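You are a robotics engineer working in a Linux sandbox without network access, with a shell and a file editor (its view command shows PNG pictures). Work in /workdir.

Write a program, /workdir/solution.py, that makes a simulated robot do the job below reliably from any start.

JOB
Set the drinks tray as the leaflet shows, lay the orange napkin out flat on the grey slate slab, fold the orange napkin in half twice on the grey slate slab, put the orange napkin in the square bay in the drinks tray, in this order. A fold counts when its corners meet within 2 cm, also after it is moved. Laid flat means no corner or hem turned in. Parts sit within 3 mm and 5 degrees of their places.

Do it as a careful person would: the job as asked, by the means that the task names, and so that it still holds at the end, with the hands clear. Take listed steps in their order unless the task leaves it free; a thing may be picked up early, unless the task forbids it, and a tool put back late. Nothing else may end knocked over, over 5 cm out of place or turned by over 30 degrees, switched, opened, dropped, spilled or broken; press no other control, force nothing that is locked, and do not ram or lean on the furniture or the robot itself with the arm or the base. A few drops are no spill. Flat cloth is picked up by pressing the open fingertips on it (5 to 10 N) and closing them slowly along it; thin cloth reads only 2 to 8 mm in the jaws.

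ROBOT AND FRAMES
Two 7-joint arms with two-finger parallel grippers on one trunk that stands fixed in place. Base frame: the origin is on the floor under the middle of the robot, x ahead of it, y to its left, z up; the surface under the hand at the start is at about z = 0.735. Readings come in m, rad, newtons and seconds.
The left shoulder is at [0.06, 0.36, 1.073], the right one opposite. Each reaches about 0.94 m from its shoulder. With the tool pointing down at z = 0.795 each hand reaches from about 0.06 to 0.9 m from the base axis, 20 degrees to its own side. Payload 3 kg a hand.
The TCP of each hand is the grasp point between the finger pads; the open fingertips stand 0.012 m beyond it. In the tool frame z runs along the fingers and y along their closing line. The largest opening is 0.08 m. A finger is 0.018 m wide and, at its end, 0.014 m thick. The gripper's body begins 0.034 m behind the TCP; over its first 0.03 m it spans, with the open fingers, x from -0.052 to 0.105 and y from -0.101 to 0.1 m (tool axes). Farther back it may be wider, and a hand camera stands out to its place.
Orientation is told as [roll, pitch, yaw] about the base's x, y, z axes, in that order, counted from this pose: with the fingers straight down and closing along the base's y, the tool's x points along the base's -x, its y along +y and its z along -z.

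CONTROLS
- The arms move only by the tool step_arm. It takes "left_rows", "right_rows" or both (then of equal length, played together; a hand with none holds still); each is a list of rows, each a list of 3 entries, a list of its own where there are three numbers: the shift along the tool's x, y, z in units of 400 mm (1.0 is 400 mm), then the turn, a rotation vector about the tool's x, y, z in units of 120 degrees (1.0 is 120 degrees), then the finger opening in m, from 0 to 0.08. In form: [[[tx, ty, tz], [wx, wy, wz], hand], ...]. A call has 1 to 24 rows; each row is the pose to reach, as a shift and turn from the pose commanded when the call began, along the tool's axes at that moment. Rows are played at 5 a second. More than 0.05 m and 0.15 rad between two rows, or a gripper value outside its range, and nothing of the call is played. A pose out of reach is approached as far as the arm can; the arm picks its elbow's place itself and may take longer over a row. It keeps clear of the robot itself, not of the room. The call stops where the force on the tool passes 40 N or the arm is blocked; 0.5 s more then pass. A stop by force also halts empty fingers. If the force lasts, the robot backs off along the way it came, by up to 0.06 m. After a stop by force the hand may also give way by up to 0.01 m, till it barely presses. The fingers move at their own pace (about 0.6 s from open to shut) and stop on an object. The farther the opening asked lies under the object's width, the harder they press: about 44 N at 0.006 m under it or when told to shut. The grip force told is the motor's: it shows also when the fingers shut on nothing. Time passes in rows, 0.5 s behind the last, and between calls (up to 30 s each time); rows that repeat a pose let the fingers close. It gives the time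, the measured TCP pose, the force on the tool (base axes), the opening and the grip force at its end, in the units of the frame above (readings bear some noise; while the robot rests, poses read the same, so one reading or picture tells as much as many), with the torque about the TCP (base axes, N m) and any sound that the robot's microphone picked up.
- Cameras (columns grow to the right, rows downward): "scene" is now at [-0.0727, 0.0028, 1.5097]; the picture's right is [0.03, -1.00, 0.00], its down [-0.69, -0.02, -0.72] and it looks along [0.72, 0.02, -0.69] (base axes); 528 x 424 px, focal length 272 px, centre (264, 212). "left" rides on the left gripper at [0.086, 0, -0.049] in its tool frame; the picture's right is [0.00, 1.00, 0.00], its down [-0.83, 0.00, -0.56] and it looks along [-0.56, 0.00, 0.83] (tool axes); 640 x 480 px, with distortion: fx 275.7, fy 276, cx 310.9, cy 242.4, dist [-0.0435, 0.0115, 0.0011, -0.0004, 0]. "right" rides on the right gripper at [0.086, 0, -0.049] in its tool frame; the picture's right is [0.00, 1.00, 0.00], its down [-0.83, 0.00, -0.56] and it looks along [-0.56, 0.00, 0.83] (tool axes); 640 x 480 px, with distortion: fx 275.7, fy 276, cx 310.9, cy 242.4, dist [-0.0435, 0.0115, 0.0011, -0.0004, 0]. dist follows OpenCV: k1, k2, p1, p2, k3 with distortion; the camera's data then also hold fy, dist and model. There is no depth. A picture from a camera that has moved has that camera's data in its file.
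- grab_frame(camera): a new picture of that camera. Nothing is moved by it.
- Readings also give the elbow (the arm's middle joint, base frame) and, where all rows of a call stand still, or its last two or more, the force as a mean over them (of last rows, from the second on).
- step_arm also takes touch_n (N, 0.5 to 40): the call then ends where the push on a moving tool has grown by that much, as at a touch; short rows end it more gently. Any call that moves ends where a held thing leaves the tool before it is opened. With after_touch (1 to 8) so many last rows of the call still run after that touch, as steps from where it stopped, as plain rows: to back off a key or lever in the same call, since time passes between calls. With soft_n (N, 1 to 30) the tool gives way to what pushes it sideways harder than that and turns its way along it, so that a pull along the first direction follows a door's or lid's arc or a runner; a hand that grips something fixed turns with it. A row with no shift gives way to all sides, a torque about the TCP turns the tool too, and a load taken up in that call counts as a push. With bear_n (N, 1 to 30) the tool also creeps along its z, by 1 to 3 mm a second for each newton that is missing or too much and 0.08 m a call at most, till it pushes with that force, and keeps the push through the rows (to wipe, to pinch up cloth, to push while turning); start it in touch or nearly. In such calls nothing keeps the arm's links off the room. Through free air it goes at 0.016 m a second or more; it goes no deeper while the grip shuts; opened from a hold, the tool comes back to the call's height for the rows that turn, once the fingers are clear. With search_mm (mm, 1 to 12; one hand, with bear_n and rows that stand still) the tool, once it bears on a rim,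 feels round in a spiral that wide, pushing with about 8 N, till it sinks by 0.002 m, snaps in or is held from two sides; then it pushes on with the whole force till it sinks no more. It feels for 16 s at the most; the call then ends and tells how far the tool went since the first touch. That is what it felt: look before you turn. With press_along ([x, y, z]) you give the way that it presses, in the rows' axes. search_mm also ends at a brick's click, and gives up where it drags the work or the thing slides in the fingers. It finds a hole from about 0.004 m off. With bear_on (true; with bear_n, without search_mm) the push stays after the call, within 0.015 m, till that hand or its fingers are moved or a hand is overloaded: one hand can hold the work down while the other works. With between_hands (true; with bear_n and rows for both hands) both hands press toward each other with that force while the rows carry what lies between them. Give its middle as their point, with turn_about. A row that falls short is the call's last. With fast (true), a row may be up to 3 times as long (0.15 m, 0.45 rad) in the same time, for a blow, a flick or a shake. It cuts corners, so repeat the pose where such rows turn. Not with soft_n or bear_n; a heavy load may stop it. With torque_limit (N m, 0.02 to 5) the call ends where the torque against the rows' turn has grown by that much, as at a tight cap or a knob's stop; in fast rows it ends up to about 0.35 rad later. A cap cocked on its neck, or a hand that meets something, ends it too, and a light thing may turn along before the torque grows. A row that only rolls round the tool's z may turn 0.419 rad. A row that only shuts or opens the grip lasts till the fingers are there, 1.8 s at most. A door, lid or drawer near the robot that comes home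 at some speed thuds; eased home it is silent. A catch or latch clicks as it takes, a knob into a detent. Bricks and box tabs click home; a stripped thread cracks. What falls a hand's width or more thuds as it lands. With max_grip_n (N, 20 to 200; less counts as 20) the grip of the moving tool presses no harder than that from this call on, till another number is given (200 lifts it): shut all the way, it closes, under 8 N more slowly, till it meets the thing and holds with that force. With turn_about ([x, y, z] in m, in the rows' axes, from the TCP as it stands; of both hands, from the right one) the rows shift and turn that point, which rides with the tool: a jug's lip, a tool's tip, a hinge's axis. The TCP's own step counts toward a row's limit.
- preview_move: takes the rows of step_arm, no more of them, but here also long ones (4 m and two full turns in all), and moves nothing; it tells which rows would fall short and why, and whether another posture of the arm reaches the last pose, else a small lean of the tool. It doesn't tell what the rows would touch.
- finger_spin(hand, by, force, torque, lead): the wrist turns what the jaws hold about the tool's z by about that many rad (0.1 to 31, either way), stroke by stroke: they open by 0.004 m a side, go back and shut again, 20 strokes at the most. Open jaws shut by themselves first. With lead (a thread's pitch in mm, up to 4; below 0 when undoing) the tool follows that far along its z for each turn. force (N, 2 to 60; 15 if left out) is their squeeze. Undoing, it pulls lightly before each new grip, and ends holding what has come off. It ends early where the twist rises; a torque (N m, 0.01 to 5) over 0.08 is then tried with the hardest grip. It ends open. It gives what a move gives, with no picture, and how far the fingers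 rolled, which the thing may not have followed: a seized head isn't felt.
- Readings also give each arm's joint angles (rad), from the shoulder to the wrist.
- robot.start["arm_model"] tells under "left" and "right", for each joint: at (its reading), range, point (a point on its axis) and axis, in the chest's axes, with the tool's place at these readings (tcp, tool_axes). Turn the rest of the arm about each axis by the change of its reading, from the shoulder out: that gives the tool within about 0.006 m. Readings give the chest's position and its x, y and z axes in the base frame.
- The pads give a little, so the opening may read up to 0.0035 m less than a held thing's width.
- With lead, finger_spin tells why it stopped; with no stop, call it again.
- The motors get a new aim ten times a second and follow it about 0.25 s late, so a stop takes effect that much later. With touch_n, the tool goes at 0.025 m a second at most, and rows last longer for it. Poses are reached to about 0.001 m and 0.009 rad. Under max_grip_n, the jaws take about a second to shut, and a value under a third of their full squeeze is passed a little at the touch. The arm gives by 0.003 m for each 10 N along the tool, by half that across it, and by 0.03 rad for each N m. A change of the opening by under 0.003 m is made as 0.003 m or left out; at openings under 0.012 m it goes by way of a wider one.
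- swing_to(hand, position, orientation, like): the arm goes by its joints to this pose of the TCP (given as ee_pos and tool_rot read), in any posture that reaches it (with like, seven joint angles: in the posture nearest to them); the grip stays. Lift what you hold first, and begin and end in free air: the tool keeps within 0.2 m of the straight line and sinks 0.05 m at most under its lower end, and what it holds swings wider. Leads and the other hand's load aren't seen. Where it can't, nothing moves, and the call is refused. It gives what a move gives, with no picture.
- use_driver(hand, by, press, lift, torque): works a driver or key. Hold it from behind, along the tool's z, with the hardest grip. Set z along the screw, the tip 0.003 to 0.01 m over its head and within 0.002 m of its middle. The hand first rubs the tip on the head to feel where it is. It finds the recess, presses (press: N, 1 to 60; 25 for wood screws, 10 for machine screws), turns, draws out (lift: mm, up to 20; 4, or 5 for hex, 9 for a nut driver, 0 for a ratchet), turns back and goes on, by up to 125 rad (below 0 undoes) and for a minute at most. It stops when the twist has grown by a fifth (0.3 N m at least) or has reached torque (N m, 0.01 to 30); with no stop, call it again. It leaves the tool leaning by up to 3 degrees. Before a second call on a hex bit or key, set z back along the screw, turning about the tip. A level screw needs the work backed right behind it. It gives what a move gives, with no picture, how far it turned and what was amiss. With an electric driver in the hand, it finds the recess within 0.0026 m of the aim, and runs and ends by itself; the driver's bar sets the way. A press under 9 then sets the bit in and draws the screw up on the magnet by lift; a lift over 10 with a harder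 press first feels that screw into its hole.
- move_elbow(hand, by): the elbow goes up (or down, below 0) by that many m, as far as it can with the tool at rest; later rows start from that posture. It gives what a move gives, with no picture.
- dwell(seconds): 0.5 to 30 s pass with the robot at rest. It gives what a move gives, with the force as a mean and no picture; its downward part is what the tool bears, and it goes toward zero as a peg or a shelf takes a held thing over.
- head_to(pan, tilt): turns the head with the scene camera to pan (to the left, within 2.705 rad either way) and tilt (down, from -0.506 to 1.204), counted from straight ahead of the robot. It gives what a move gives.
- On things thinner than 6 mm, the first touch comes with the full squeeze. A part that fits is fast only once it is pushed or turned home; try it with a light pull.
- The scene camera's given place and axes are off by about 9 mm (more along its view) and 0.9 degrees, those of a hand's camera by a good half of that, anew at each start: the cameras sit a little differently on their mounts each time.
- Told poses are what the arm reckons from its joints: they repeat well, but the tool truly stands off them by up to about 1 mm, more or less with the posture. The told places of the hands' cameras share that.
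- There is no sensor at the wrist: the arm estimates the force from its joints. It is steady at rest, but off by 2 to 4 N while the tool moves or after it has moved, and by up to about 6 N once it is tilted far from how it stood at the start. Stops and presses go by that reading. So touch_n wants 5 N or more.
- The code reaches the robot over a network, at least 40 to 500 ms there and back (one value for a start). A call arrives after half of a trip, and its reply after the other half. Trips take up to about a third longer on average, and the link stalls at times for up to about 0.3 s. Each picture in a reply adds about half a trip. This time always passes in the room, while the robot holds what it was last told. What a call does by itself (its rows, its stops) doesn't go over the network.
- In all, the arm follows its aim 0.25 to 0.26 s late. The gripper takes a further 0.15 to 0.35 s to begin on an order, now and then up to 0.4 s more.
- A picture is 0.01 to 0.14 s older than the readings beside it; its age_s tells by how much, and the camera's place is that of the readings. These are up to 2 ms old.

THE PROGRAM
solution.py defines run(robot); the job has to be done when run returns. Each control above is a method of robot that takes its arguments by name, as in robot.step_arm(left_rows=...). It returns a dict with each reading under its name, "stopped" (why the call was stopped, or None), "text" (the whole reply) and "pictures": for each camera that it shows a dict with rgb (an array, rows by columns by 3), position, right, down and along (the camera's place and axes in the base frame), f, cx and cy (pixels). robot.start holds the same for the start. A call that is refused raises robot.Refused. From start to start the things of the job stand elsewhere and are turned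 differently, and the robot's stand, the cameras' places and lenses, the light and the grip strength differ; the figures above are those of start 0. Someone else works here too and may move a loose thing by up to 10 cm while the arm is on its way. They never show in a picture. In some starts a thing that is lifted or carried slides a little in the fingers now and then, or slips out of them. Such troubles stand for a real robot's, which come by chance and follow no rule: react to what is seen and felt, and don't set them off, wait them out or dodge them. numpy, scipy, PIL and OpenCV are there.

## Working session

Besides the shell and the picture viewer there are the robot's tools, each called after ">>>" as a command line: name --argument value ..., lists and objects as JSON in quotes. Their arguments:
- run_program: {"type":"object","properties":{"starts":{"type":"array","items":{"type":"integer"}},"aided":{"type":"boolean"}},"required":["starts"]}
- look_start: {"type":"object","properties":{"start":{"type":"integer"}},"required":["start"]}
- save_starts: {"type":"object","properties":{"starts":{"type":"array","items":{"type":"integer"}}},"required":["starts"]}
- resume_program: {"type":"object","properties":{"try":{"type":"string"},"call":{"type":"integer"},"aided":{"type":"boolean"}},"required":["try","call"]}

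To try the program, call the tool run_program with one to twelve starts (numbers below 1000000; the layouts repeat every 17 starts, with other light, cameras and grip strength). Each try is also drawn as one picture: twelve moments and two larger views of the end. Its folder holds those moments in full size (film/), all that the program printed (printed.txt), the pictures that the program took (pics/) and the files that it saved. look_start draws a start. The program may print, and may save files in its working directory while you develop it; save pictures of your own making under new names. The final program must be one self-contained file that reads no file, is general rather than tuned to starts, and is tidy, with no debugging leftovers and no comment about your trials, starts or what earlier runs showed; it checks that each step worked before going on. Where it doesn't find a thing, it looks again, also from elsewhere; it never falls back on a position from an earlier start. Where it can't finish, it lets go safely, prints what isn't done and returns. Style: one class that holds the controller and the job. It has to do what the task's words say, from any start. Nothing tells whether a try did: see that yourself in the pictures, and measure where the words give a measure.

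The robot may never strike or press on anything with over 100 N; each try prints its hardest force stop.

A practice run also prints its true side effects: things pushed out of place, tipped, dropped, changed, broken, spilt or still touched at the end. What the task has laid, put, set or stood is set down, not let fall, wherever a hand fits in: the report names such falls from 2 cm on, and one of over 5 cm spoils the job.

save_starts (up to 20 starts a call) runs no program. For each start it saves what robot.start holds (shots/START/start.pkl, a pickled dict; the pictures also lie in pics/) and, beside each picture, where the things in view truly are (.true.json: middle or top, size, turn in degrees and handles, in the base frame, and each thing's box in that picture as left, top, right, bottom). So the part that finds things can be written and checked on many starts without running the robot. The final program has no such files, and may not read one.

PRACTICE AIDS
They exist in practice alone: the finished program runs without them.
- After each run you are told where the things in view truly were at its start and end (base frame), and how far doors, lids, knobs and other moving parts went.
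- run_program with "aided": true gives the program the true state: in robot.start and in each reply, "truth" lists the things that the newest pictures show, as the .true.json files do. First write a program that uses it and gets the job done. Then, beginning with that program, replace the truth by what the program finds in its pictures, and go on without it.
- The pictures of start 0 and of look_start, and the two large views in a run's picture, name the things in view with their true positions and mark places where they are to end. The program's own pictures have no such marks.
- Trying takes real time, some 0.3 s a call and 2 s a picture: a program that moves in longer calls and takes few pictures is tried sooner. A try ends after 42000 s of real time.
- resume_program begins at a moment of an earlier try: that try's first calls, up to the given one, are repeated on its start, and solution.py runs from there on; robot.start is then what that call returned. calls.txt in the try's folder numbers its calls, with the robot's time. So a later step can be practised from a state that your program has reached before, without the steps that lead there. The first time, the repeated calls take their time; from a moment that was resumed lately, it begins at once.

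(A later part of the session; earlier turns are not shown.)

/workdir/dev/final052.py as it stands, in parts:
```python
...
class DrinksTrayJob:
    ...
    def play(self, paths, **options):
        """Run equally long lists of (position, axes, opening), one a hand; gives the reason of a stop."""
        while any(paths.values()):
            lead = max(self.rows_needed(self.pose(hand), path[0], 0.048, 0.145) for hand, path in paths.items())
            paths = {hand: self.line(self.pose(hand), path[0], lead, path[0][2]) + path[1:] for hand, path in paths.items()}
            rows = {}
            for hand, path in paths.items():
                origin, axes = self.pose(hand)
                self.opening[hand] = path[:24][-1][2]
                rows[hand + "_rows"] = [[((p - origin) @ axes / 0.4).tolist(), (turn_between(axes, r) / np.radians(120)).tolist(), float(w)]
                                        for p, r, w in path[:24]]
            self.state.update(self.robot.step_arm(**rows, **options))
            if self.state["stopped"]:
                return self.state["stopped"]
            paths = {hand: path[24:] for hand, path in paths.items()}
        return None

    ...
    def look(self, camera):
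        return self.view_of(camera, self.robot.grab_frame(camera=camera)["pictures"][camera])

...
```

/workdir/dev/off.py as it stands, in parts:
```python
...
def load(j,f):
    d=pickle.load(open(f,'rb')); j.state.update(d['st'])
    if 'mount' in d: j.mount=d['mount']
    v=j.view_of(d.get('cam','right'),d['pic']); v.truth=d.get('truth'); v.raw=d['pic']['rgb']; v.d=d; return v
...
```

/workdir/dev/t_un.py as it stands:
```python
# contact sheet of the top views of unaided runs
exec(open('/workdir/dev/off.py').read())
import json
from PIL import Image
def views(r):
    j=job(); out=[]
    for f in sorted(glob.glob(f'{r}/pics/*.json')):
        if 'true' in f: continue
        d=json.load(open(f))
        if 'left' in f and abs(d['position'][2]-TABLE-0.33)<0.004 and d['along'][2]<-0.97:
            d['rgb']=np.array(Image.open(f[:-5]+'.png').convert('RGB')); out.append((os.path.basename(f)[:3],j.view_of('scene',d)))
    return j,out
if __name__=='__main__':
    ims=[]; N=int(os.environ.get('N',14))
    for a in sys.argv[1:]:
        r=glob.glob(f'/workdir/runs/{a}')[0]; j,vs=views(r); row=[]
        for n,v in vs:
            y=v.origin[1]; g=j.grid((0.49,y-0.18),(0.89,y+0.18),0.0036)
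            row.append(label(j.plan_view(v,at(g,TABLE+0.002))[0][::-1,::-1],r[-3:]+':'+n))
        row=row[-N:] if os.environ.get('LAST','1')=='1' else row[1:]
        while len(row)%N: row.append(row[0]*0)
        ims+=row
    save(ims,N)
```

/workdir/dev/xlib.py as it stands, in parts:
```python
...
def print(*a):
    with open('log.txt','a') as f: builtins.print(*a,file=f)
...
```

```bash
cd /workdir; cat dev/p6_tray.py; 
```

```text
    # ----------------------------------------------------------- taking stock

    def tour(self, hand):
        """Pictures of the tray and the table round it from this hand's side."""
        self.make_room_for(hand)
        views = []
        for x, y, z, yaw, pitch in TOURS[hand] if self.mount[hand].any() else CLOSE_LOOKS[hand] + TOURS[hand]:
            self.travel(hand, (x, self.tray[1] + y, z + 0.08 * bool(self.held[hand])), attitude(yaw, pitch), None if self.held[hand] else 0.08)
            views.append(self.look(hand))
        return views

    def locate_tray(self, views):
        """Find the tray in one hand's pictures and, the first time, the mount of that hand's camera from it."""
        hand = views[0].camera
        mount = self.mount[hand]
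        calibrate = None if mount.any() else hand
        rough = self.spot_tray(views, None if calibrate else self.tray)
        flipped = np.append(self.on_tray(2 * BAY_MIDDLE, rough), rough[2] + np.pi)
        fits = []
        for guess in (self.tray, rough, flipped) if calibrate else (self.tray, rough):
            self.tray, self.mount[hand] = guess, mount
            self.follow_tray()
            fits.append((np.median(self.fit_tray(views, (18, 10, 5), calibrate)), self.tray, self.mount[hand]))
        _, self.tray, self.mount[hand] = max(fits, key=lambda fit: fit[0])
        for view in views:
            self.mask_fingers(view)
        found = np.median(self.fit_tray(views, (3, 2), calibrate)) > 0.5
        self.follow_tray()
        if not found:
            self.mount[hand] = mount
        elif calibrate:
            self.balance_colours(views)
        return found

    def find_tray(self, hand):
        """The pictures of a tour that shows the tray; the head looks for it anew if a tour does not."""
        for _ in range(3):
            views = self.tour(hand)
            if self.locate_tray(views):
                return views[-len(TOURS[hand]):]
            self.park(hand)
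            self.tray = self.spot_tray([self.look("scene")])
            self.follow_tray()
        raise Unfinished("the tray is not found")

    def tray_stays(self, view, least):
        """Correct the tray's pose from a picture; False if too few of its edges are where they were."""
        before = self.tray
        if self.fit_tray([view], (6, 3, 2))[0] < least:
            self.tray = before
            return False
        self.follow_tray()
        return True

    def survey(self):
        """Find the tray, the leaflet, the parts that sit in their places and the loose ones."""
        self.parts = [part for part in self.parts if part.seat is not None]
        views = self.find_tray("left") + self.find_tray("right")
        self.find_leaflet(views)
        self.find_heap(views)
        seated = [goal for goal in self.goals() if self.sits_well(views, goal)]
        self.parts = [goal for goal in self.goals() if any(top.seat == goal.seat and top.foot[2] >= goal.foot[2] for top in seated)]
        for kind in COUNTS:
            if self.missing(kind):
                self.parts += self.detect(views, kind, self.missing(kind))
        for kind in BLOBS:
            for point in self.blobs(views, kind, self.missing(kind) + 2) if self.missing(kind) else ():
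                part = self.fit_tumbled(self.inspect(point), kind, point)
                least = 0.33 if np.any(length((self.heap - point)[:, :2]) < 0.02) else 0.15
                new = all(length(self.middle(part) - self.middle(other)) > 0.02 for other in self.of_kind(kind))
                if new and part.quality > 0.5 and part.quality * part.vote > least:
                    self.parts.append(part)
                if not self.missing(kind):
                    break

    def missing(self, kind):
        return COUNTS[kind] - len(self.of_kind(kind))

    def of_kind(self, kind):
        return [part for part in self.parts if part.kind == kind]

    def follow_tray(self):
        for part in self.parts:
            if part.seat is not None:
                part.foot[:2] = self.on_tray(part.seat)

    # ---------------------------------------------------------- choosing grips

    @staticmethod
    def grip_poses(part, pitches, yaws):
        """The tool's poses for grips on the part with these angles to its axis."""
        pitches, yaws = (angles.ravel() for angles in np.meshgrid(pitches, yaws, indexing="ij"))
        slant = np.minimum(np.abs(pitches), 1.3)
        heights = GRIPS[part.kind][0] + 0.012 * np.cos(slant) + 0.009 * np.sin(slant)
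        axes = rotation(swing(UP, part.axis)) @ Rotation.from_euler("yz", np.c_[pitches, yaws]).as_matrix() @ FINGERS_DOWN
        short = 0.004 * ramp(slant, 0.4, 0.7)
        return part.foot + (heights - short * np.cos(slant))[:, None] * part.axis - short[:, None] * axes[..., 2], axes

    def grip_costs(self, hand, part, spread):
        """For each pitch and yaw, how cramped and awkward a grip on the part is."""
        positions, axes = self.grip_poses(part, PITCHES, YAWS)
        opening = GRIPS[part.kind][1] + spread
        lean, twist = self.lean_and_twist(hand, positions, axes)
        twist = np.abs(twist - self.easy_yaw(hand, positions))
        spare = np.minimum(self.spare_reach(hand, positions, axes), self.spare_reach(hand, positions + 0.06 * UP, axes))
        tips = positions[:, 2] - np.abs(axes[:, 2]) @ [0.009, opening / 2 + 0.014, 0.012]
        possible = (spare > 0.003) & (spare < 0.5) & (twist < 2.7) & (length(lean) < 1.3)
        possible &= (tips > self.surface_points(part)[:, 2].min() + 0.001) & (SIDE[hand] * positions[:, 1] > -0.24)
        costs = np.full(len(positions), np.inf)
        if possible.any():
            room = self.clearance(hand, positions[possible], axes[possible], opening, self.obstacles(part))
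            grazing_view = ramp((axes @ GAZE)[:, 2], -0.8, -0.45)
            awkward = 0.8 * length(lean) ** 2 + 0.5 * grazing_view + 0.4 * ramp(spare, 0.02, 0.0) + 0.3 * ramp(twist, 2.3, 2.7) + 0.02 * twist
            costs[possible] = 8 * np.exp(-room / 0.005) + awkward[possible]
        return costs.reshape(len(PITCHES), len(YAWS))

    def plan_move(self, part, goal, known):
        """The cheapest hand, pitch and yaws to take the part and put it at the goal."""
        plans = []
        for hand in HANDS:
            for end in (part, goal):
                if (hand, id(end)) not in known:
                    known[hand, id(end)] = self.grip_costs(hand, end, 0.016 if end.seat is None else 0.008)
            wheeling = 0.2 * np.abs(np.sin(PITCHES))[:, None, None] * wrap(YAWS[:, None] - YAWS) ** 2 * (part.axis @ goal.axis > 0.99)
            total = known[hand, id(part)][:, :, None] + known[hand, id(goal)][:, None, :] + wheeling
            pitch, take, put = np.unravel_index(total.argmin(), total.shape)
            plans.append(SimpleNamespace(cost=1.0 + total.min(), hand=hand, part=part, goal=goal, pitch=PITCHES[pitch], take=YAWS[take], put=YAWS[put]))
        return min(plans, key=lambda plan: plan.cost)

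    def halfway_spots(self, part, margin):
        """Free places in front of the tray and in its bay where the part can be put down, the roomiest first."""
        places = self.grid((0.55, self.tray[1] - 0.2), (0.82, 0.14), 0.01).reshape(-1, 2)
        inside = self.in_tray(places)
        in_bay = np.all(np.abs(inside - BAY_MIDDLE) < BAY_HALF - margin, axis=1)
        others = np.concatenate([self.heap] + [self.surface_points(other) for other in self.parts if other is not part])[:, :2]
        room = length(places[:, None] - others).min(axis=1)
        score = np.where((room > margin) & (in_bay | (np.abs(inside[:, 1]) > TRAY_HALF[1] + margin)), np.minimum(room, margin + 0.03), -1.0)
        score -= 0.05 * length(places - [0.6, 0.0])
        spots = []
        while score.max() > 0 and len(spots) < 3:
            best = score.argmax()
            spots.append(at(places[best], TRAY_FLOOR if in_bay[best] else TABLE))
            score[length(places - places[best]) < 0.08] = -1.0
        return spots

    def plan_step(self, candidates, goal):
        """The move to the goal or, where new grips on the way are easier, the first move of that way."""
        known = {}
        direct = min((self.plan_move(part, goal, known) for part in candidates), key=lambda plan: (plan.cost - 6 * min(plan.part.foot[0], 0.66), -plan.part.axis[2]))
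        part, ways = direct.part, [(direct.cost, direct)]
        if direct.cost > 3.5:
            radius, height = PROFILES[part.kind].max(axis=0)
            standing = [self.part(part.kind, spot) for spot in self.halfway_spots(part, 0.04)]
            lying = [self.part(part.kind, spot + radius * UP - axis * height / 2, axis)
                     for spot in (self.halfway_spots(part, max(0.04, height / 2 + 0.01)) if part.axis[2] < 0.8 else ())
                     for axis in at(heading(YAWS[::6]), 0.0)]
            everything, self.parts = self.parts, [other for other in self.parts if other is not part]
            onward = [(0.0, goal)]
            for stops in (standing, lying):
                may_roll = [stop.axis[2] < 0.5 and stop.foot[2] < TRAY_FLOOR + radius - 0.001 for stop in stops]
                onward += [(2 * risk + min(rest + self.plan_move(stop, then, known).cost for rest, then in onward), stop)
                           for risk, stop in zip(may_roll, stops)]
            ways = [(rest + plan.cost, plan) for rest, stop in onward for plan in [self.plan_move(part, stop, known)]]
            self.parts = everything
        cost, plan = min(ways, key=lambda way: way[0])
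        plan.total = cost
        return plan

    # --------------------------------------------------------- setting the tray

    def carried(self, hand, pose=None):
        """The held part as it is in the room when the tool has this pose."""
        position, axes = pose or self.pose(hand)
        held = self.held[hand]
        return self.part(held.kind, position + axes @ held.foot, axes @ held.axis)

    def note_held(self, hand, part):
        position, axes = self.pose(hand)
        self.held[hand] = self.part(part.kind, (part.foot - position) @ axes, part.axis @ axes)

    def see_again(self, hand, part, span, doubt=0.0):
        """Correct a loose part's place from a new picture, less so in depth where that is in doubt; False if it is not there."""
        upright = part.axis[2] > 0.95
        freedoms = SLIDING if upright else np.vstack([SLIDING, self.pivoting(part, self.middle(part), UP)])
        hidden = PROFILES["ring"][-1, 1] if part.kind == "stopper" and upright else 0.0
        seen = self.fit_part([self.look(hand)], part, span, freedoms, hidden)
        if seen.quality > 0.45:
            ahead = unit(at(np.cross(self.pose(hand)[1][:, 1], UP), 0.0))
            part.foot, part.axis = seen.foot - doubt * upright * ((seen.foot - part.foot) @ ahead) * ahead, seen.axis
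        return seen.quality > 0.45

    def take(self, plan):
        """Grip the part; False if it is not there."""
        hand, part, width = plan.hand, plan.part, GRIPS[plan.part.kind][1]

        def grip():
            return [pose[0] for pose in self.grip_poses(part, plan.pitch, plan.take)]

        self.make_room_for(hand)
        above = self.surface_points(part)[:, 2].max() + 0.03
        if self.travel(hand, at(grip()[0], above), grip()[1], width + 0.016) or not self.see_again(hand, part, 0.007):
            return False
        self.move(hand, at(grip()[0], above), grip()[1])
        self.move(hand, *grip(), step=0.005, touch_n=7)
        if self.pose(hand)[0][2] > grip()[0][2] + 0.004 or not self.see_again(hand, part, 0.004, 0.6):
            return False
        self.move(hand, *grip())
        self.fingers(hand, [width + 0.008, width + 0.002, width - 0.004, 0.0])
        if abs(self.width(hand) - width) > 0.007:
            self.fingers(hand, [width + 0.016])
            return False
        self.parts = [other for other in self.parts if other is not part]
        self.see_again(hand, part, 0.003, 0.8)
        self.note_held(hand, part)
        return True

    def holds(self, hand):
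        return self.width(hand) > GRIPS[self.held[hand].kind][1] / 2

    def skim(self, hand, position):
        """Carry a part just taken off the bare table low over it, away from the edge, as far as a straight way is free."""
        (here, axes), points, load = self.pose(hand), self.obstacles(), self.surface_points(self.carried(hand))
        if load[:, 2].min() > TABLE + 0.004 or self.held[hand].kind == "stopper":
            return None
        start, centre = here + 0.02 * UP, load.mean(axis=0)
        shifts = at(heading(YAWS[::2])[:, None] * np.arange(0.01, 0.2, 0.01)[:, None], 0.0).reshape(-1, 3)
        room = np.min([self.clearance(hand, start + shifts, np.tile(axes, (len(shifts), 1, 1)), self.width(hand), points),
                       length((centre + shifts)[:, None, :2] - points[:, :2]).min(axis=1) - length((load - centre)[:, :2]).max(),
                       self.spare_reach(hand, start + shifts, axes)], axis=0)
        ends = start + np.vstack([np.zeros(3), shifts[np.cumprod(room.reshape(len(YAWS[::2]), -1) > 0.011, axis=1).ravel() > 0]])
        end = ends[np.argmin(length(ends - position) - 2 * np.minimum(ends[:, 0], position[0] - 0.05))]
        return self.through(hand, [(start, axes), (start, axes), (end, axes)], step=0.02)

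    def bring(self, hand, position, axes):
        """Travel with the held part; False if it is lost on the way or the hand does not get there."""
        for _ in range(3):
            if self.skim(hand, position) or self.travel(hand, position, axes):
                self.fingers(hand, [0.0] * 2)
            if not self.holds(hand) or length(self.pose(hand)[0] - position) < 0.015:
                return self.holds(hand)
        return False

    def check_held(self, view, hidden=0.0):
        """Follow the held part if it has clearly slid or turned between the pads."""
        part, (position, axes) = self.carried(view.camera), view.tool
        freedoms = np.vstack([axes.T[::2] @ FLOATING, self.pivoting(part, position, axes[:, 1])])
        still = self.fit_part([view], part, 0.0005, axes.T[1:2] @ FLOATING, hidden)
        moved = max((self.fit_part([view], part, span, freedoms, hidden) for span in (0.003, 0.007, 0.012)), key=lambda fit: fit.quality)
        if moved.quality > max(0.55, still.quality + 0.2):
            self.note_held(view.camera, moved)

    def pose_for(self, hand, goal, axes):
        """The tool's pose near these axes that brings the held part to the goal."""
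        held = self.held[hand]
        axes = rotation(swing(axes @ held.axis, goal.axis)) @ axes
        return goal.foot - axes @ held.foot, axes

    def aim_at_seat(self, view, goal):
        """Correct the goal from a picture taken over it; False if the tray is not where it was."""
        self.paint_part(view, view.free, self.carried(view.camera), 0, 0.003)
        stays = self.tray_stays(view, 0.4)
        goal.foot[:2] = self.on_tray(goal.seat)
        return stays

    def put(self, plan):
        """Set the held part down at the plan's goal; False if it is lost or does not go in."""
        hand, goal = plan.hand, plan.goal
        depth = CLOSES[goal.kind][1] if goal.kind in CLOSES else TRAY_TOP - TRAY_FLOOR
        axes = self.grip_poses(goal, plan.pitch, plan.put)[1][0]
        for reach in (4, 6, 9):
            position, axes = self.pose_for(hand, goal, axes)
            if not self.bring(hand, position + (depth + 0.02) * UP, axes):
                return False
            view = self.look(hand)
            self.check_held(view)
            if goal.seat is not None and not self.aim_at_seat(view, goal):
                self.find_tray(hand)
                goal.foot[:2] = self.on_tray(goal.seat)
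                if not self.bring(hand, self.pose_for(hand, goal, axes)[0] + (depth + 0.02) * UP, axes):
                    return False
            position, axes = self.pose_for(hand, goal, axes)
            self.move(hand, position + (depth + 0.005) * UP, axes, step=0.01)
            self.move(hand, position + (depth + 0.003) * UP, axes)
            self.move(hand, position - 0.006 * UP, axes, step=0.003, touch_n=6)
            if self.holds(hand) and goal.seat is not None and self.pose(hand)[0][2] > position[2] + 0.0015:
                self.feel_for_seat(hand, goal, reach)
                self.check_held(self.look(hand), depth)
            if not self.holds(hand):
                return False
            if self.middle(self.carried(hand))[2] < self.middle(goal)[2] + min(0.005, depth / 2):
                self.let_go(hand, goal)
                return True
        return False

    def feel_for_seat(self, hand, goal, reach):
        """Search round with the held part; as long as that stays on the rim, it slides up in the fingers as they sink."""
        before = self.carried(hand)
        found = self.fingers(hand, [0.0] * 3, bear_n=8, search_mm=reach, press_along=(-UP @ self.pose(hand)[1]).tolist())
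        on_rim = abs(before.foot[2] - TRAY_TOP) < 0.004 and goal.kind not in CLOSES
        if on_rim and not found and self.carried(hand).foot[2] > before.foot[2] - 0.008:
            self.note_held(hand, self.part(goal.kind, at(self.carried(hand).foot, TRAY_TOP), before.axis))

    def let_go(self, hand, part):
        self.fingers(hand, [GRIPS[part.kind][1] + 0.008] * 2)
        self.held[hand] = None
        self.parts.append(part)
        self.move(hand, self.pose(hand)[0] + 0.04 * UP, step=0.02)

    def sits_well(self, views, part):
        depth = CLOSES[part.kind][1] if part.kind in CLOSES else TRAY_TOP - TRAY_FLOOR
        views = [view for view in views if self.in_sight(view, self.project(view, self.middle(part)[None]), self.unhidden(view, part))[0]]
        if not views or self.colour_vote(views, part) < 0.25:
            return False
        fits = [self.fit_part([view], part, 0.003, SLIDING, depth + 0.001) for view in views]
        return np.median([fit.quality for fit in fits]) > 0.55 and length(np.median([fit.foot for fit in fits], axis=0) - part.foot) < 0.0036

    def confirm(self, plan):
        """See that a part just let go sits in its place, pressing a closure home if it stands proud."""
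        hand, part = plan.hand, plan.goal
        if self.sits_well([self.look(hand)], part):
            return True
        if part.kind in CLOSES:
            axes = self.pose(hand)[1]
            top = part.foot + PROFILES[part.kind][-1, 1] * UP - 0.012 * axes[:, 2]
            self.move(hand, top + 0.025 * UP, axes, 0.0)
            self.move(hand, top - 0.01 * UP, step=0.003, touch_n=15)
            self.move(hand, top + 0.03 * UP, step=0.02)
        views = self.inspect(self.middle(part), 2)
        self.fit_tray(views)
        self.follow_tray()
        if not self.sits_well(views, part):
            part.seat = None
        return part.seat is not None

    def goals(self):
        """The parts as the leaflet shows them, in its order."""
        goals = []
        for closure, (base, depth) in CLOSES.items():
            for kind, rise in ((base, 0.0), (closure, PROFILES[base][-1, 1] - depth)):
                goals.append(self.part(kind, at(self.on_tray(SEATS[base][0]), TRAY_FLOOR + rise), seat=SEATS[base][0]))
        far_first = sorted(SEATS["glass"], key=lambda seat: seat[0] / 2 - self.on_tray(seat)[0])
        return goals + [self.part("glass", at(self.on_tray(seat), TRAY_FLOOR), seat=seat) for seat in far_first]

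    def open_goals(self):
        return [goal for goal in self.goals() if all(part.seat != goal.seat for part in self.of_kind(goal.kind))]

    def seat_part(self, goal):
        """Bring a part to its seat; False if it is not found, is lost or does not sit well."""
        for _ in range(5):
            goal.foot[:2] = self.on_tray(goal.seat)
            candidates = [part for part in self.of_kind(goal.kind) if part.seat is None]
            candidates = [part for part in candidates if np.all(np.abs(self.in_tray(part.foot)) < TRAY_HALF)] or candidates
            for part in candidates:
                if length(part.foot - goal.foot) < 0.003 and part.axis[2] > 0.995:
                    part.foot, part.axis, part.seat = goal.foot, UP, goal.seat
                    return True
            plan = self.plan_step(candidates, goal) if candidates else None
            if not plan or (plan.cost > 4.5 and self.draw_clear(plan.part)):
                return False
            if plan.total > 60:
                raise Unfinished(f"the hands cannot get at the {goal.kind}")
            if not self.take(plan):
                return False
            if not self.put(plan):
                self.put_back(plan)
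                return False
            if plan.goal is goal:
                return self.confirm(plan)
        return False

    def draw_clear(self, part):
        """Slide a fallen part away from what it has rolled against, with the fingertips astride its top; False if that is not done."""
        body, middle, radius = self.surface_points(part), self.middle(part), PROFILES[part.kind][:, 0].max()
        others = self.obstacles(part)
        others = others[length(others[:, None] - body).min(axis=1) < 0.022]
        if part.axis[2] > 0.8 or not len(others) or body[:, 2].min() > TRAY_FLOOR + 0.005:
            return False
        spots = middle[:2] + [[0.0], [0.035]] * unit(middle[:2] - others[:, :2].mean(axis=0))
        for hand, yaw in itertools.product(sorted(HANDS, key=lambda hand: -SIDE[hand] * middle[1]), (0.0, np.pi)):
            route = [self.footing(hand, spot, [bearing(part.axis) + yaw], radius, np.ptp(body[:, 2])) for spot in spots]
            if all(axes is not None for axes in route):
                self.make_room_for(hand)
                self.travel(hand, at(middle, body[:, 2].max() + 0.03), route[0], radius)
                self.move(hand, middle, step=0.004, touch_n=6)
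                self.move(hand, at(spots[1], self.pose(hand)[0][2]), step=0.004, bear_n=4, press_along=(-UP @ route[0]).tolist())
                self.move(hand, self.pose(hand)[0] + 0.04 * UP, step=0.005)
                return True
        return False

    def put_back(self, plan):
        """Set a part that would not go in down where that is easiest, be it where it was taken from."""
        stops = [plan.part] + [self.part(plan.part.kind, spot) for spot in self.halfway_spots(plan.part, 0.04)]
        costs = np.array([self.grip_costs(plan.hand, stop, 0.016)[PITCHES == plan.pitch][0] for stop in stops])
        plan.goal, plan.put = stops[costs.min(axis=1).argmin()], YAWS[costs.argmin() % len(YAWS)]
        if self.holds(plan.hand) and not self.put(plan) and self.holds(plan.hand):
            raise Unfinished(f"the {plan.part.kind} cannot be set down")
        self.held[plan.hand] = None

    def set_tray(self):
        """Fill the seats, taking stock anew after anything unforeseen and at the end."""
        self.tray = self.spot_tray([self.view_of("scene", self.robot.start["pictures"]["scene"])])
        self.survey()
        for _ in range(10):
            for goal in self.open_goals():
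                if not self.seat_part(goal):
                    break
            self.survey()
            if not self.open_goals():
                return
        raise Unfinished("the tray lacks its " + ", ".join(goal.kind for goal in self.open_goals()))
```

```bash
cd /workdir; awk '{print $1,$2,$4}' runs/052_start178/calls.txt | sed -n 38,130p | tr '\n' ';' | sed 's/step_arm/s/g; s/grab_frame/G/g'; echo; ls runs/052_start178/pics | grep png | sed -n 1,60p | tr '\n' ' '; cat dev/mont.py; cat dev/t_un2.py | head -30
```

```text
38 79.9 s;39 82.5 s;40 82.5 G;41 83.6 s;42 85.4 s;43 85.5 G;44 88.0 s;45 89.8 s;46 90.8 s;47 96.8 s;48 98.8 s;49 103.2 s;50 103.3 G;51 105.9 s;52 106.0 G;53 110.2 s;54 110.4 G;55 114.6 s;56 114.6 G;57 116.9 s;58 116.9 G;59 122.8 s;60 124.3 s;61 126.2 swing_to;62 132.0 s;63 132.0 G;64 134.9 s;65 134.9 G;66 138.9 s;67 139.0 G;68 143.4 s;69 143.4 G;70 146.3 s;71 146.3 G;72 148.9 s;73 149.0 G;74 155.6 s;75 155.6 G;76 159.0 s;77 159.1 G;78 162.7 s;79 162.8 G;80 175.2 s;81 179.7 s;82 179.8 G;83 182.4 s;84 182.5 G;85 186.1 s;86 186.2 G;87 197.4 s;88 202.2 s;89 202.3 G;90 204.9 s;91 205.0 G;92 208.6 s;93 208.7 G;94 221.2 s;95 226.6 swing_to;96 231.0 s;97 231.1 G;98 233.7 s;99 233.8 G;100 238.0 s;101 238.0 G;102 242.4 s;103 242.5 G;104 244.7 s;105 244.8 G;106 250.8 s;107 252.3 s;108 254.2 swing_to;109 259.2 s;110 259.2 G;111 262.1 s;112 262.1 G;113 266.2 s;114 266.2 G;115 270.4 s;116 270.5 G;117 273.3 s;118 273.4 G;119 276.0 s;120 276.1 G;121 284.8 s;122 286.4 s;123 291.2 swing_to;124 296.5 s;125 296.6 G;126 300.0 s;127 300.1 G;128 303.7 s;129 303.8 G;130 316.4 s;
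000_left.png 000_right.png 000_scene.png 006_left.png 008_left.png 011_left.png 013_left.png 016_left.png 018_left.png 021_left.png 028_right.png 030_right.png 033_right.png 035_right.png 038_right.png 040_right.png 043_right.png 045_right.png 048_right.png 051_right.png 055_right.png 065_left.png 067_left.png 070_left.png 072_left.png 075_left.png 082_right.png 084_right.png 087_right.png 089_right.png 091_right.png 094_right.png 097_right.png 099_right.png 101_right.png 105_left.png 107_left.png 110_left.png 114_left.png 116_left.png 119_left.png 124_left.png 127_left.png 129_left.png 131_left.png 133_left.png 139_right.png 141_right.png 144_right.png 146_right.png 148_right.png 150_right.png 156_right.png 159_right.png 161_right.png 165_left.png 167_left.png 169_left.png 173_left.png 175_left.png import sys,pickle,cv2,numpy as np
# usage: mont.py out cols scale [-r] files...
a=sys.argv[1:]; out=a[0]; cols=int(a[1]); sc=float(a[2]); fs=a[3:]
rot='-r' in fs; fs=[f for f in fs if f!='-r']
ims=[]
for f in fs:
    im=pickle.load(open(f,'rb'))['pic']['rgb'][:,:,::-1].copy() if f.endswith('.pkl') else cv2.imread(f)
    if rot: im=im[::-1,::-1].copy()
    im=cv2.resize(im,None,fx=sc,fy=sc,interpolation=cv2.INTER_CUBIC if sc>1 else cv2.INTER_AREA)
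    lab='/'.join(f.replace('/pics','').split('/')[-2:])[:-4]
    cv2.putText(im,lab,(3,12),0,0.4,(0,0,0),3);cv2.putText(im,lab,(3,12),0,0.4,(0,255,255),1)
    ims.append(im)
H=max(i.shape[0] for i in ims);W=max(i.shape[1] for i in ims)
ims=[cv2.copyMakeBorder(i,0,H-i.shape[0],0,W-i.shape[1],0) for i in ims]
while len(ims)%cols: ims.append(ims[0]*0)
cv2.imwrite(out,np.vstack([np.hstack(ims[i:i+cols]) for i in range(0,len(ims),cols)]))
exec(open('/workdir/dev/t_un.py').read().split("if __name__")[0])
ims=[]
for a in sys.argv[1:]:
    s,*ns=a.split(':'); r=sorted(glob.glob(f'/workdir/runs/*start{s}'))[-1]; j,vs=views(r)
    for n,v in vs:
        if n in ns:
            y=v.origin[1]; g=j.grid((0.52,y-0.18),(0.88,y+0.18),0.001)
            ims.append(label(j.plan_view(v,at(g,TABLE+0.002))[0][::-1,::-1],s+':'+n))
save(ims,4)
```

```bash
cd /workdir; P=runs/052_start178/pics; python3 dev/mont.py v/a.png 3 0.75 $P/{045,048,051,055}_right.png $P/067_left.png $P/070_left.png $P/{094,097,099}_right.png; awk '{print $1,$2,$4}' runs/052_start178/calls.txt | sed -n 30,48p | tr '\n' ';'; python3 -c "
import json
for n in ('045','048','051','055'):
    d=json.load(open('$P/'+n+'_right.json')); print(n,d['position'],d['along'])"
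```

```text
30 65.7 step_arm;31 65.7 grab_frame;32 68.5 step_arm;33 68.6 grab_frame;34 71.2 step_arm;35 71.3 grab_frame;36 79.0 step_arm;37 79.1 grab_frame;38 79.9 step_arm;39 82.5 step_arm;40 82.5 grab_frame;41 83.6 step_arm;42 85.4 step_arm;43 85.5 grab_frame;44 88.0 step_arm;45 89.8 step_arm;46 90.8 step_arm;47 96.8 step_arm;48 98.8 step_arm;045 [0.8423, -0.2928, 1.0437] [-0.1013, -0.0004, -0.9949]
048 [0.9696, -0.3499, 0.9686] [-0.2454, 0.0355, -0.9687]
051 [0.969, -0.3492, 0.9226] [-0.2423, 0.0294, -0.9697]
055 [0.9697, -0.3496, 0.9226] [-0.2443, 0.0303, -0.9692]
```

View /workdir/v/a.png

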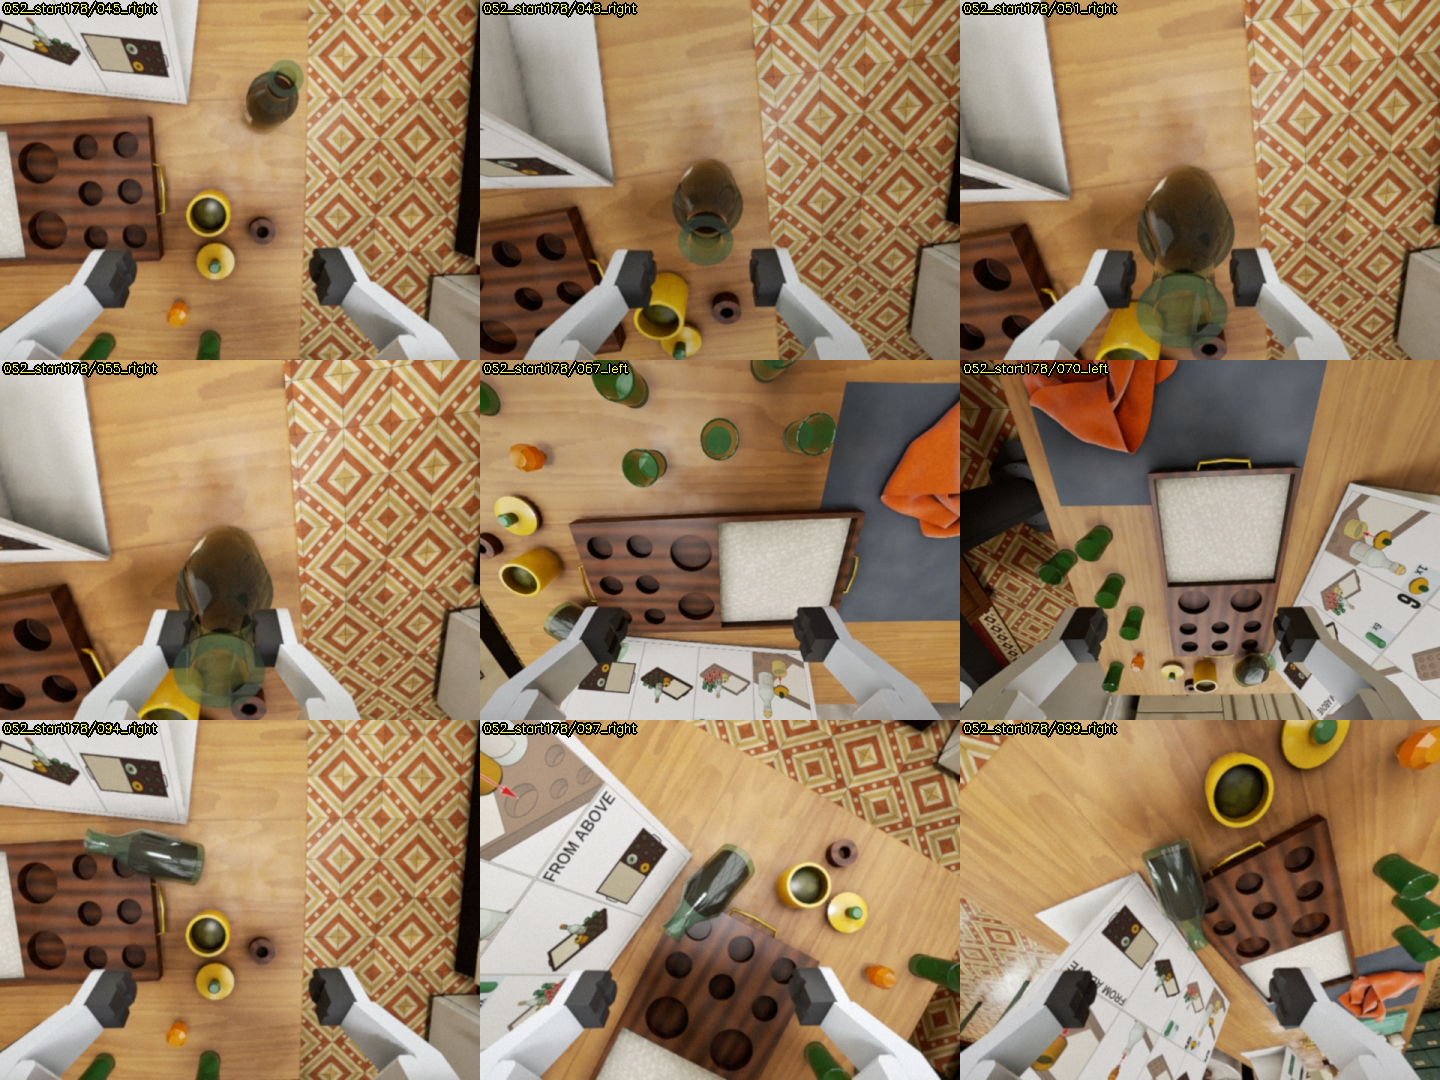

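```bash
cd /workdir; P=runs/052_start178/pics; awk '{print $1,$2,$4}' runs/052_start178/calls.txt | sed -n 130,360p | tr '\n' ';' | sed 's/step_arm/s/g; s/grab_frame/G/g; s/swing_to/W/g; s/\.[0-9] / /g' | cut -c1-3000; echo; ls $P | grep png | sed -n 60,160p | tr '\n' ' ' | sed 's/.png//g; s/_left/l/g; s/_right/r/g'; python3 dev/mont.py v/a.png 6 0.42 $(ls $P/*_right.png | sed -n 19,72p)
```

```text
130 316 s;131 321 s;132 321 G;133 323 s;134 323 G;135 327 s;136 327 G;137 339 s;138 343 s;139 343 G;140 345 s;141 345 G;142 349 s;143 349 G;144 361 s;145 361 G;146 364 s;147 364 G;148 368 s;149 368 G;150 372 s;151 372 G;152 374 s;153 374 G;154 380 s;155 382 s;156 384 W;157 389 s;158 389 G;159 391 s;160 392 G;161 396 s;162 396 G;163 400 s;164 400 G;165 403 s;166 403 G;167 405 s;168 405 G;169 412 s;170 412 G;171 416 s;172 416 G;173 419 s;174 419 G;175 432 s;176 436 s;177 436 G;178 438 s;179 438 G;180 442 s;181 442 G;182 453 s;183 453 G;184 456 s;185 456 G;186 459 s;187 459 G;188 472 s;189 473 s;190 473 G;191 476 s;192 476 G;193 480 s;194 480 G;195 484 s;196 484 G;197 487 s;198 487 G;199 492 s;200 494 s;201 499 s;202 499 G;203 502 s;204 502 G;205 506 s;206 506 G;207 510 s;208 510 G;209 513 s;210 513 G;211 516 s;212 516 G;213 522 s;214 522 G;215 526 s;216 526 G;217 529 s;218 529 G;219 542 s;220 546 s;221 546 G;222 549 s;223 549 G;224 553 s;225 553 G;226 564 s;227 569 s;228 569 G;229 572 s;230 572 G;231 575 s;232 575 G;233 588 s;234 593 W;235 597 s;236 597 G;237 600 s;238 600 G;239 604 s;240 604 G;241 608 s;242 608 G;243 610 s;244 610 G;245 616 s;246 618 s;247 620 W;248 625 s;249 625 G;250 628 s;251 628 G;252 632 s;253 632 G;254 636 s;255 636 G;256 639 s;257 639 G;258 642 s;259 642 G;260 649 s;261 649 G;262 652 s;263 652 G;264 656 s;265 656 G;266 668 s;267 672 s;268 672 G;269 674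 s;270 674 G;271 678 s;272 678 G;273 689 s;274 689 G;275 691 s;276 691 G;277 695 s;278 695 G;279 707 s;280 711 s;281 711 G;282 714 s;283 714 G;284 718 s;285 718 G;286 722 s;287 722 G;288 724 s;289 724 G;290 730 s;291 732 s;292 734 W;293 739 s;294 739 G;295 742 s;296 742 G;297 746 s;298 746 G;299 750 s;300 750 G;301 753 s;302 753 G;303 756 s;304 756 G;305 764 s;306 766 s;307 771 W;308 777 s;309 777 G;310 780 s;311 780 G;312 784 s;313 784 G;314 796 s;315 796 G;316 797 s;317 800 s;318 800 G;319 800 s;320 802 s;321 802 G;322 804 s;323 806 s;324 807 s;325 813 s;326 814 s;327 818 s;328 818 G;329 821 s;330 821 G;331 825 s;332 825 G;333 829 s;334 829 G;335 831 s;336 832 G;337 837 s;338 839 s;339 841 W;340 847 s;341 847 G;342 850 s;343 850 G;344 854 s;345 854 G;346 858 s;347 858 G;348 861 s;349 861 G;350 864 s;351 864 G;352 870 s;353 870 G;354 873 s;355 873 G;356 876 s;357 876 G;358 892 s;359 895 s;360 900 W;

175l 177l 180l 182l 184l 186l 188l 194r 196r 198r 200r 203r 205r 207r 209r 211r 215l 217l 219l 221l 224l 226l 229l 231l 234l 236l 238l 242r 244r 247r 249r 251r 253r 255r 257r 259r 263l 265l 267l 270l 273l 275l 279l 281l 284l 286l 288l 293r 295r 297r 300r 302r 304r 306r 308r 310r 314l 316l 318l 320l 322l 324l 328l 330l 332l 334l 336l 341r 343r 345r 348r 350r 352r 357r 359r 361r 364r 367r 370r 377l 379l 381l 383l 385l 391r 393r 395r 397r 399r 401r 403r 405r 407r 
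```

View /workdir/v/a.png

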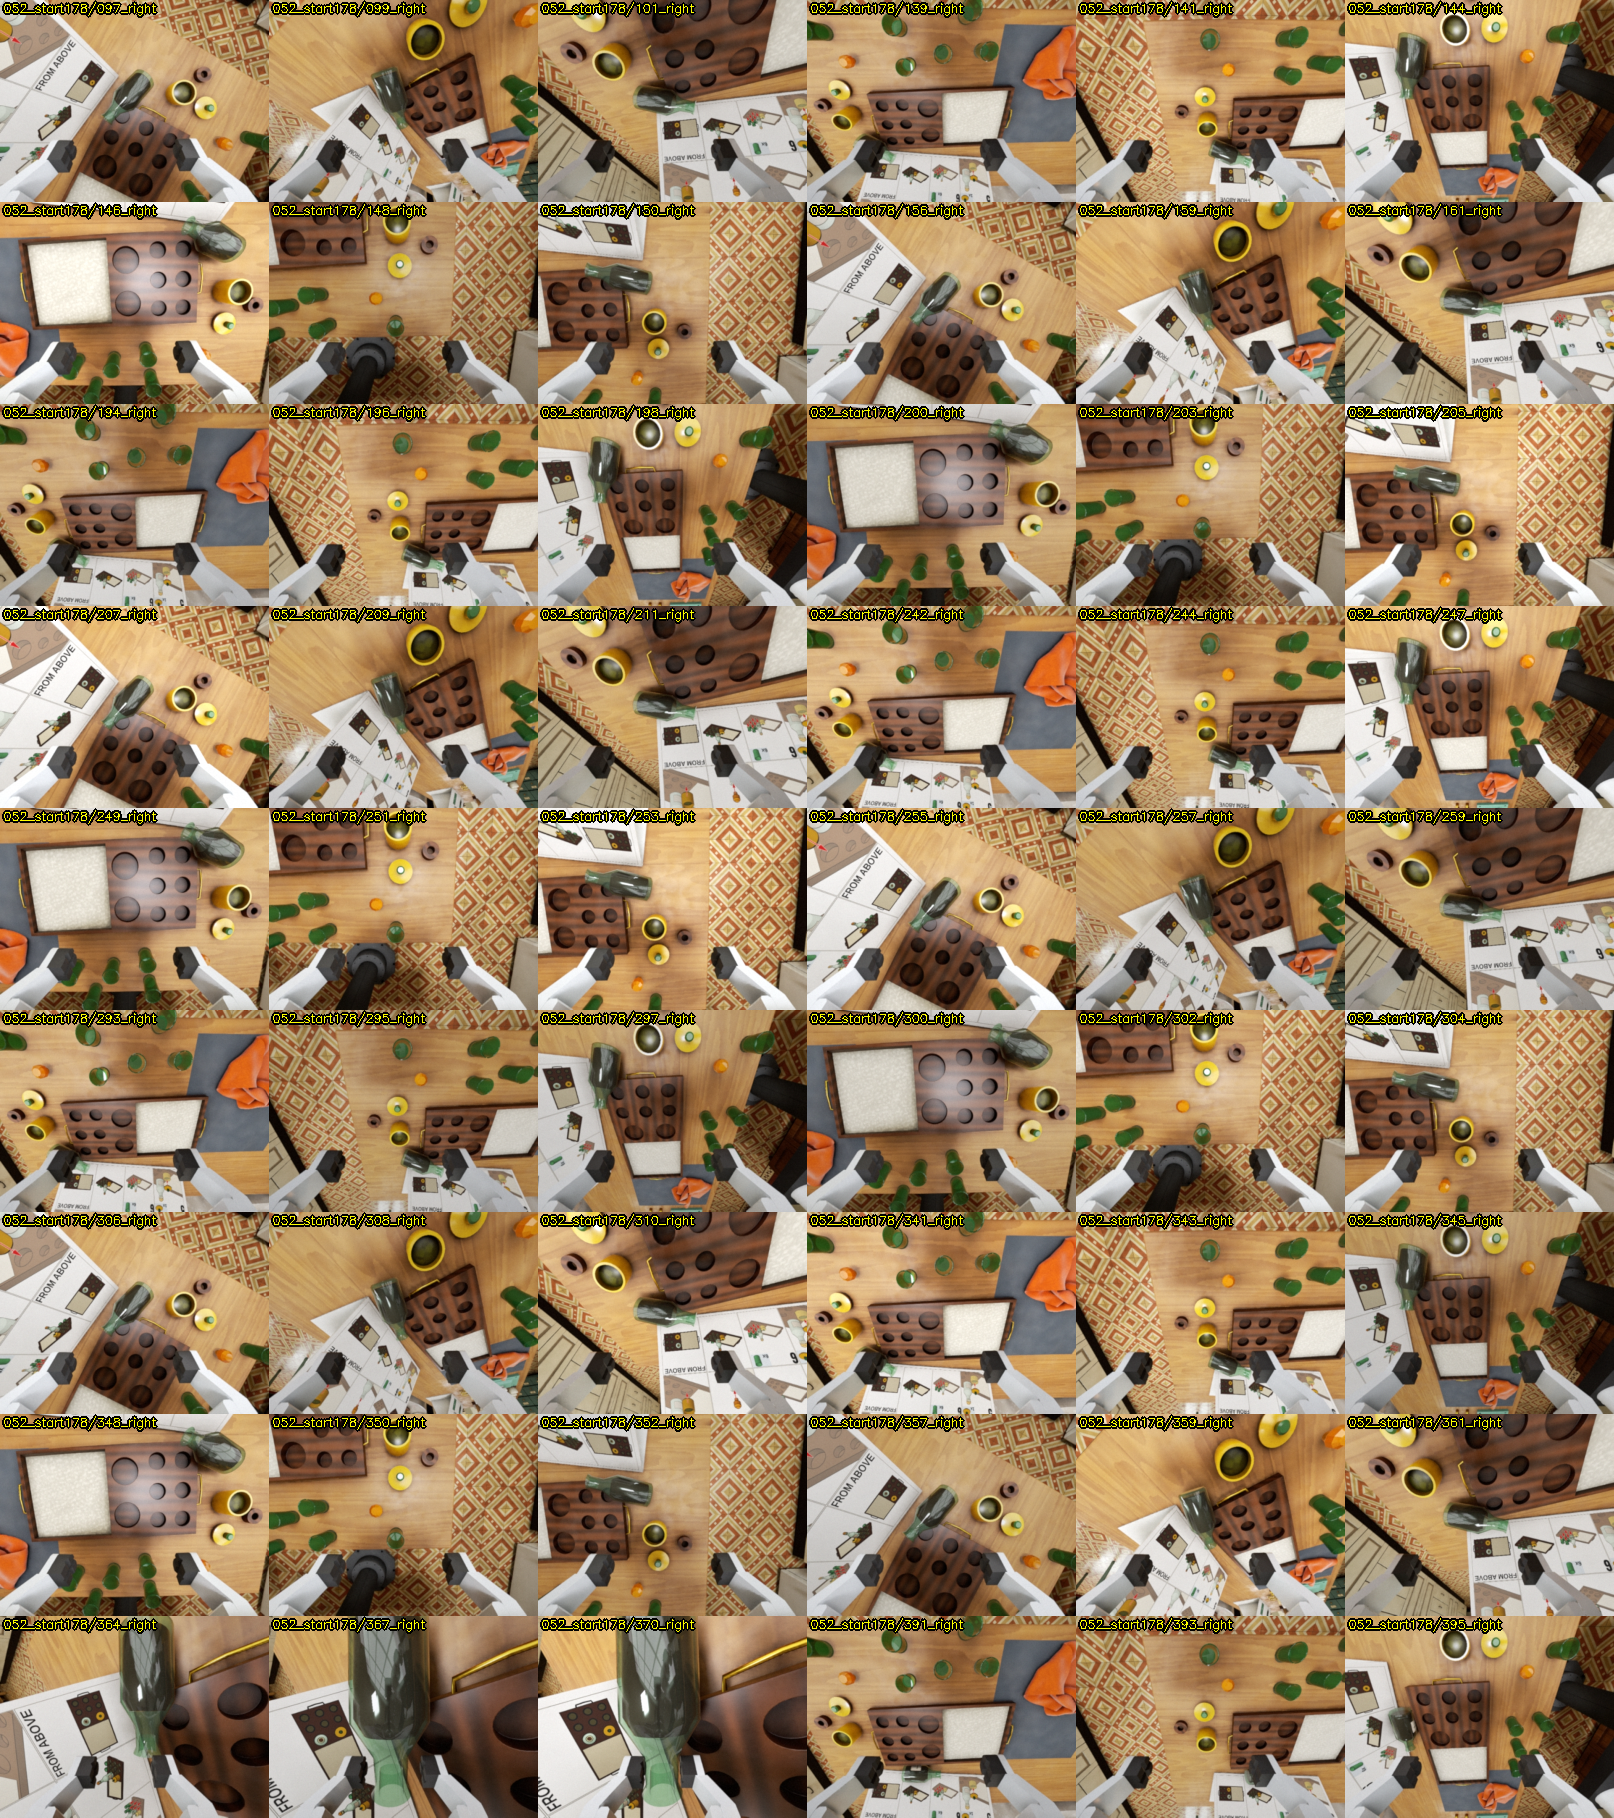

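```bash
cd /workdir; cat dev/t_un.py; P=runs/052_start181/pics; ls $P | grep png | tail -12 | tr '\n' ' '; ls runs/052_start181/film; python3 dev/mont.py v/a.png 2 1.2 $(ls $P/*.png | tail -1) $(ls runs/052_start180/pics/*.png | tail -1)  $(ls runs/052_start187/pics/*.png | tail -1)  $(ls runs/052_start179/pics/*.png | tail -1)
```

```text
# contact sheet of the top views of unaided runs
exec(open('/workdir/dev/off.py').read())
import json
from PIL import Image
def views(r):
    j=job(); out=[]
    for f in sorted(glob.glob(f'{r}/pics/*.json')):
        if 'true' in f: continue
        d=json.load(open(f))
        if 'left' in f and abs(d['position'][2]-TABLE-0.33)<0.004 and d['along'][2]<-0.97:
            d['rgb']=np.array(Image.open(f[:-5]+'.png').convert('RGB')); out.append((os.path.basename(f)[:3],j.view_of('scene',d)))
    return j,out
if __name__=='__main__':
    ims=[]; N=int(os.environ.get('N',14))
    for a in sys.argv[1:]:
        r=glob.glob(f'/workdir/runs/{a}')[0]; j,vs=views(r); row=[]
        for n,v in vs:
            y=v.origin[1]; g=j.grid((0.49,y-0.18),(0.89,y+0.18),0.0036)
            row.append(label(j.plan_view(v,at(g,TABLE+0.002))[0][::-1,::-1],r[-3:]+':'+n))
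        row=row[-N:] if os.environ.get('LAST','1')=='1' else row[1:]
        while len(row)%N: row.append(row[0]*0)
        ims+=row
    save(ims,N)
526_left.png 534_left.png 543_left.png 550_left.png 569_left.png 570_right.png 582_left.png 584_left.png 594_left.png 601_left.png 620_left.png 622_left.png 00_0s.png
01_51s.png
02_105s.png
03_170s.png
04_248s.png
05_394s.png
06_546s.png
07_797s.png
08_934s.png
09_1067s.png
10_1317s.png
11_1497s.png
```

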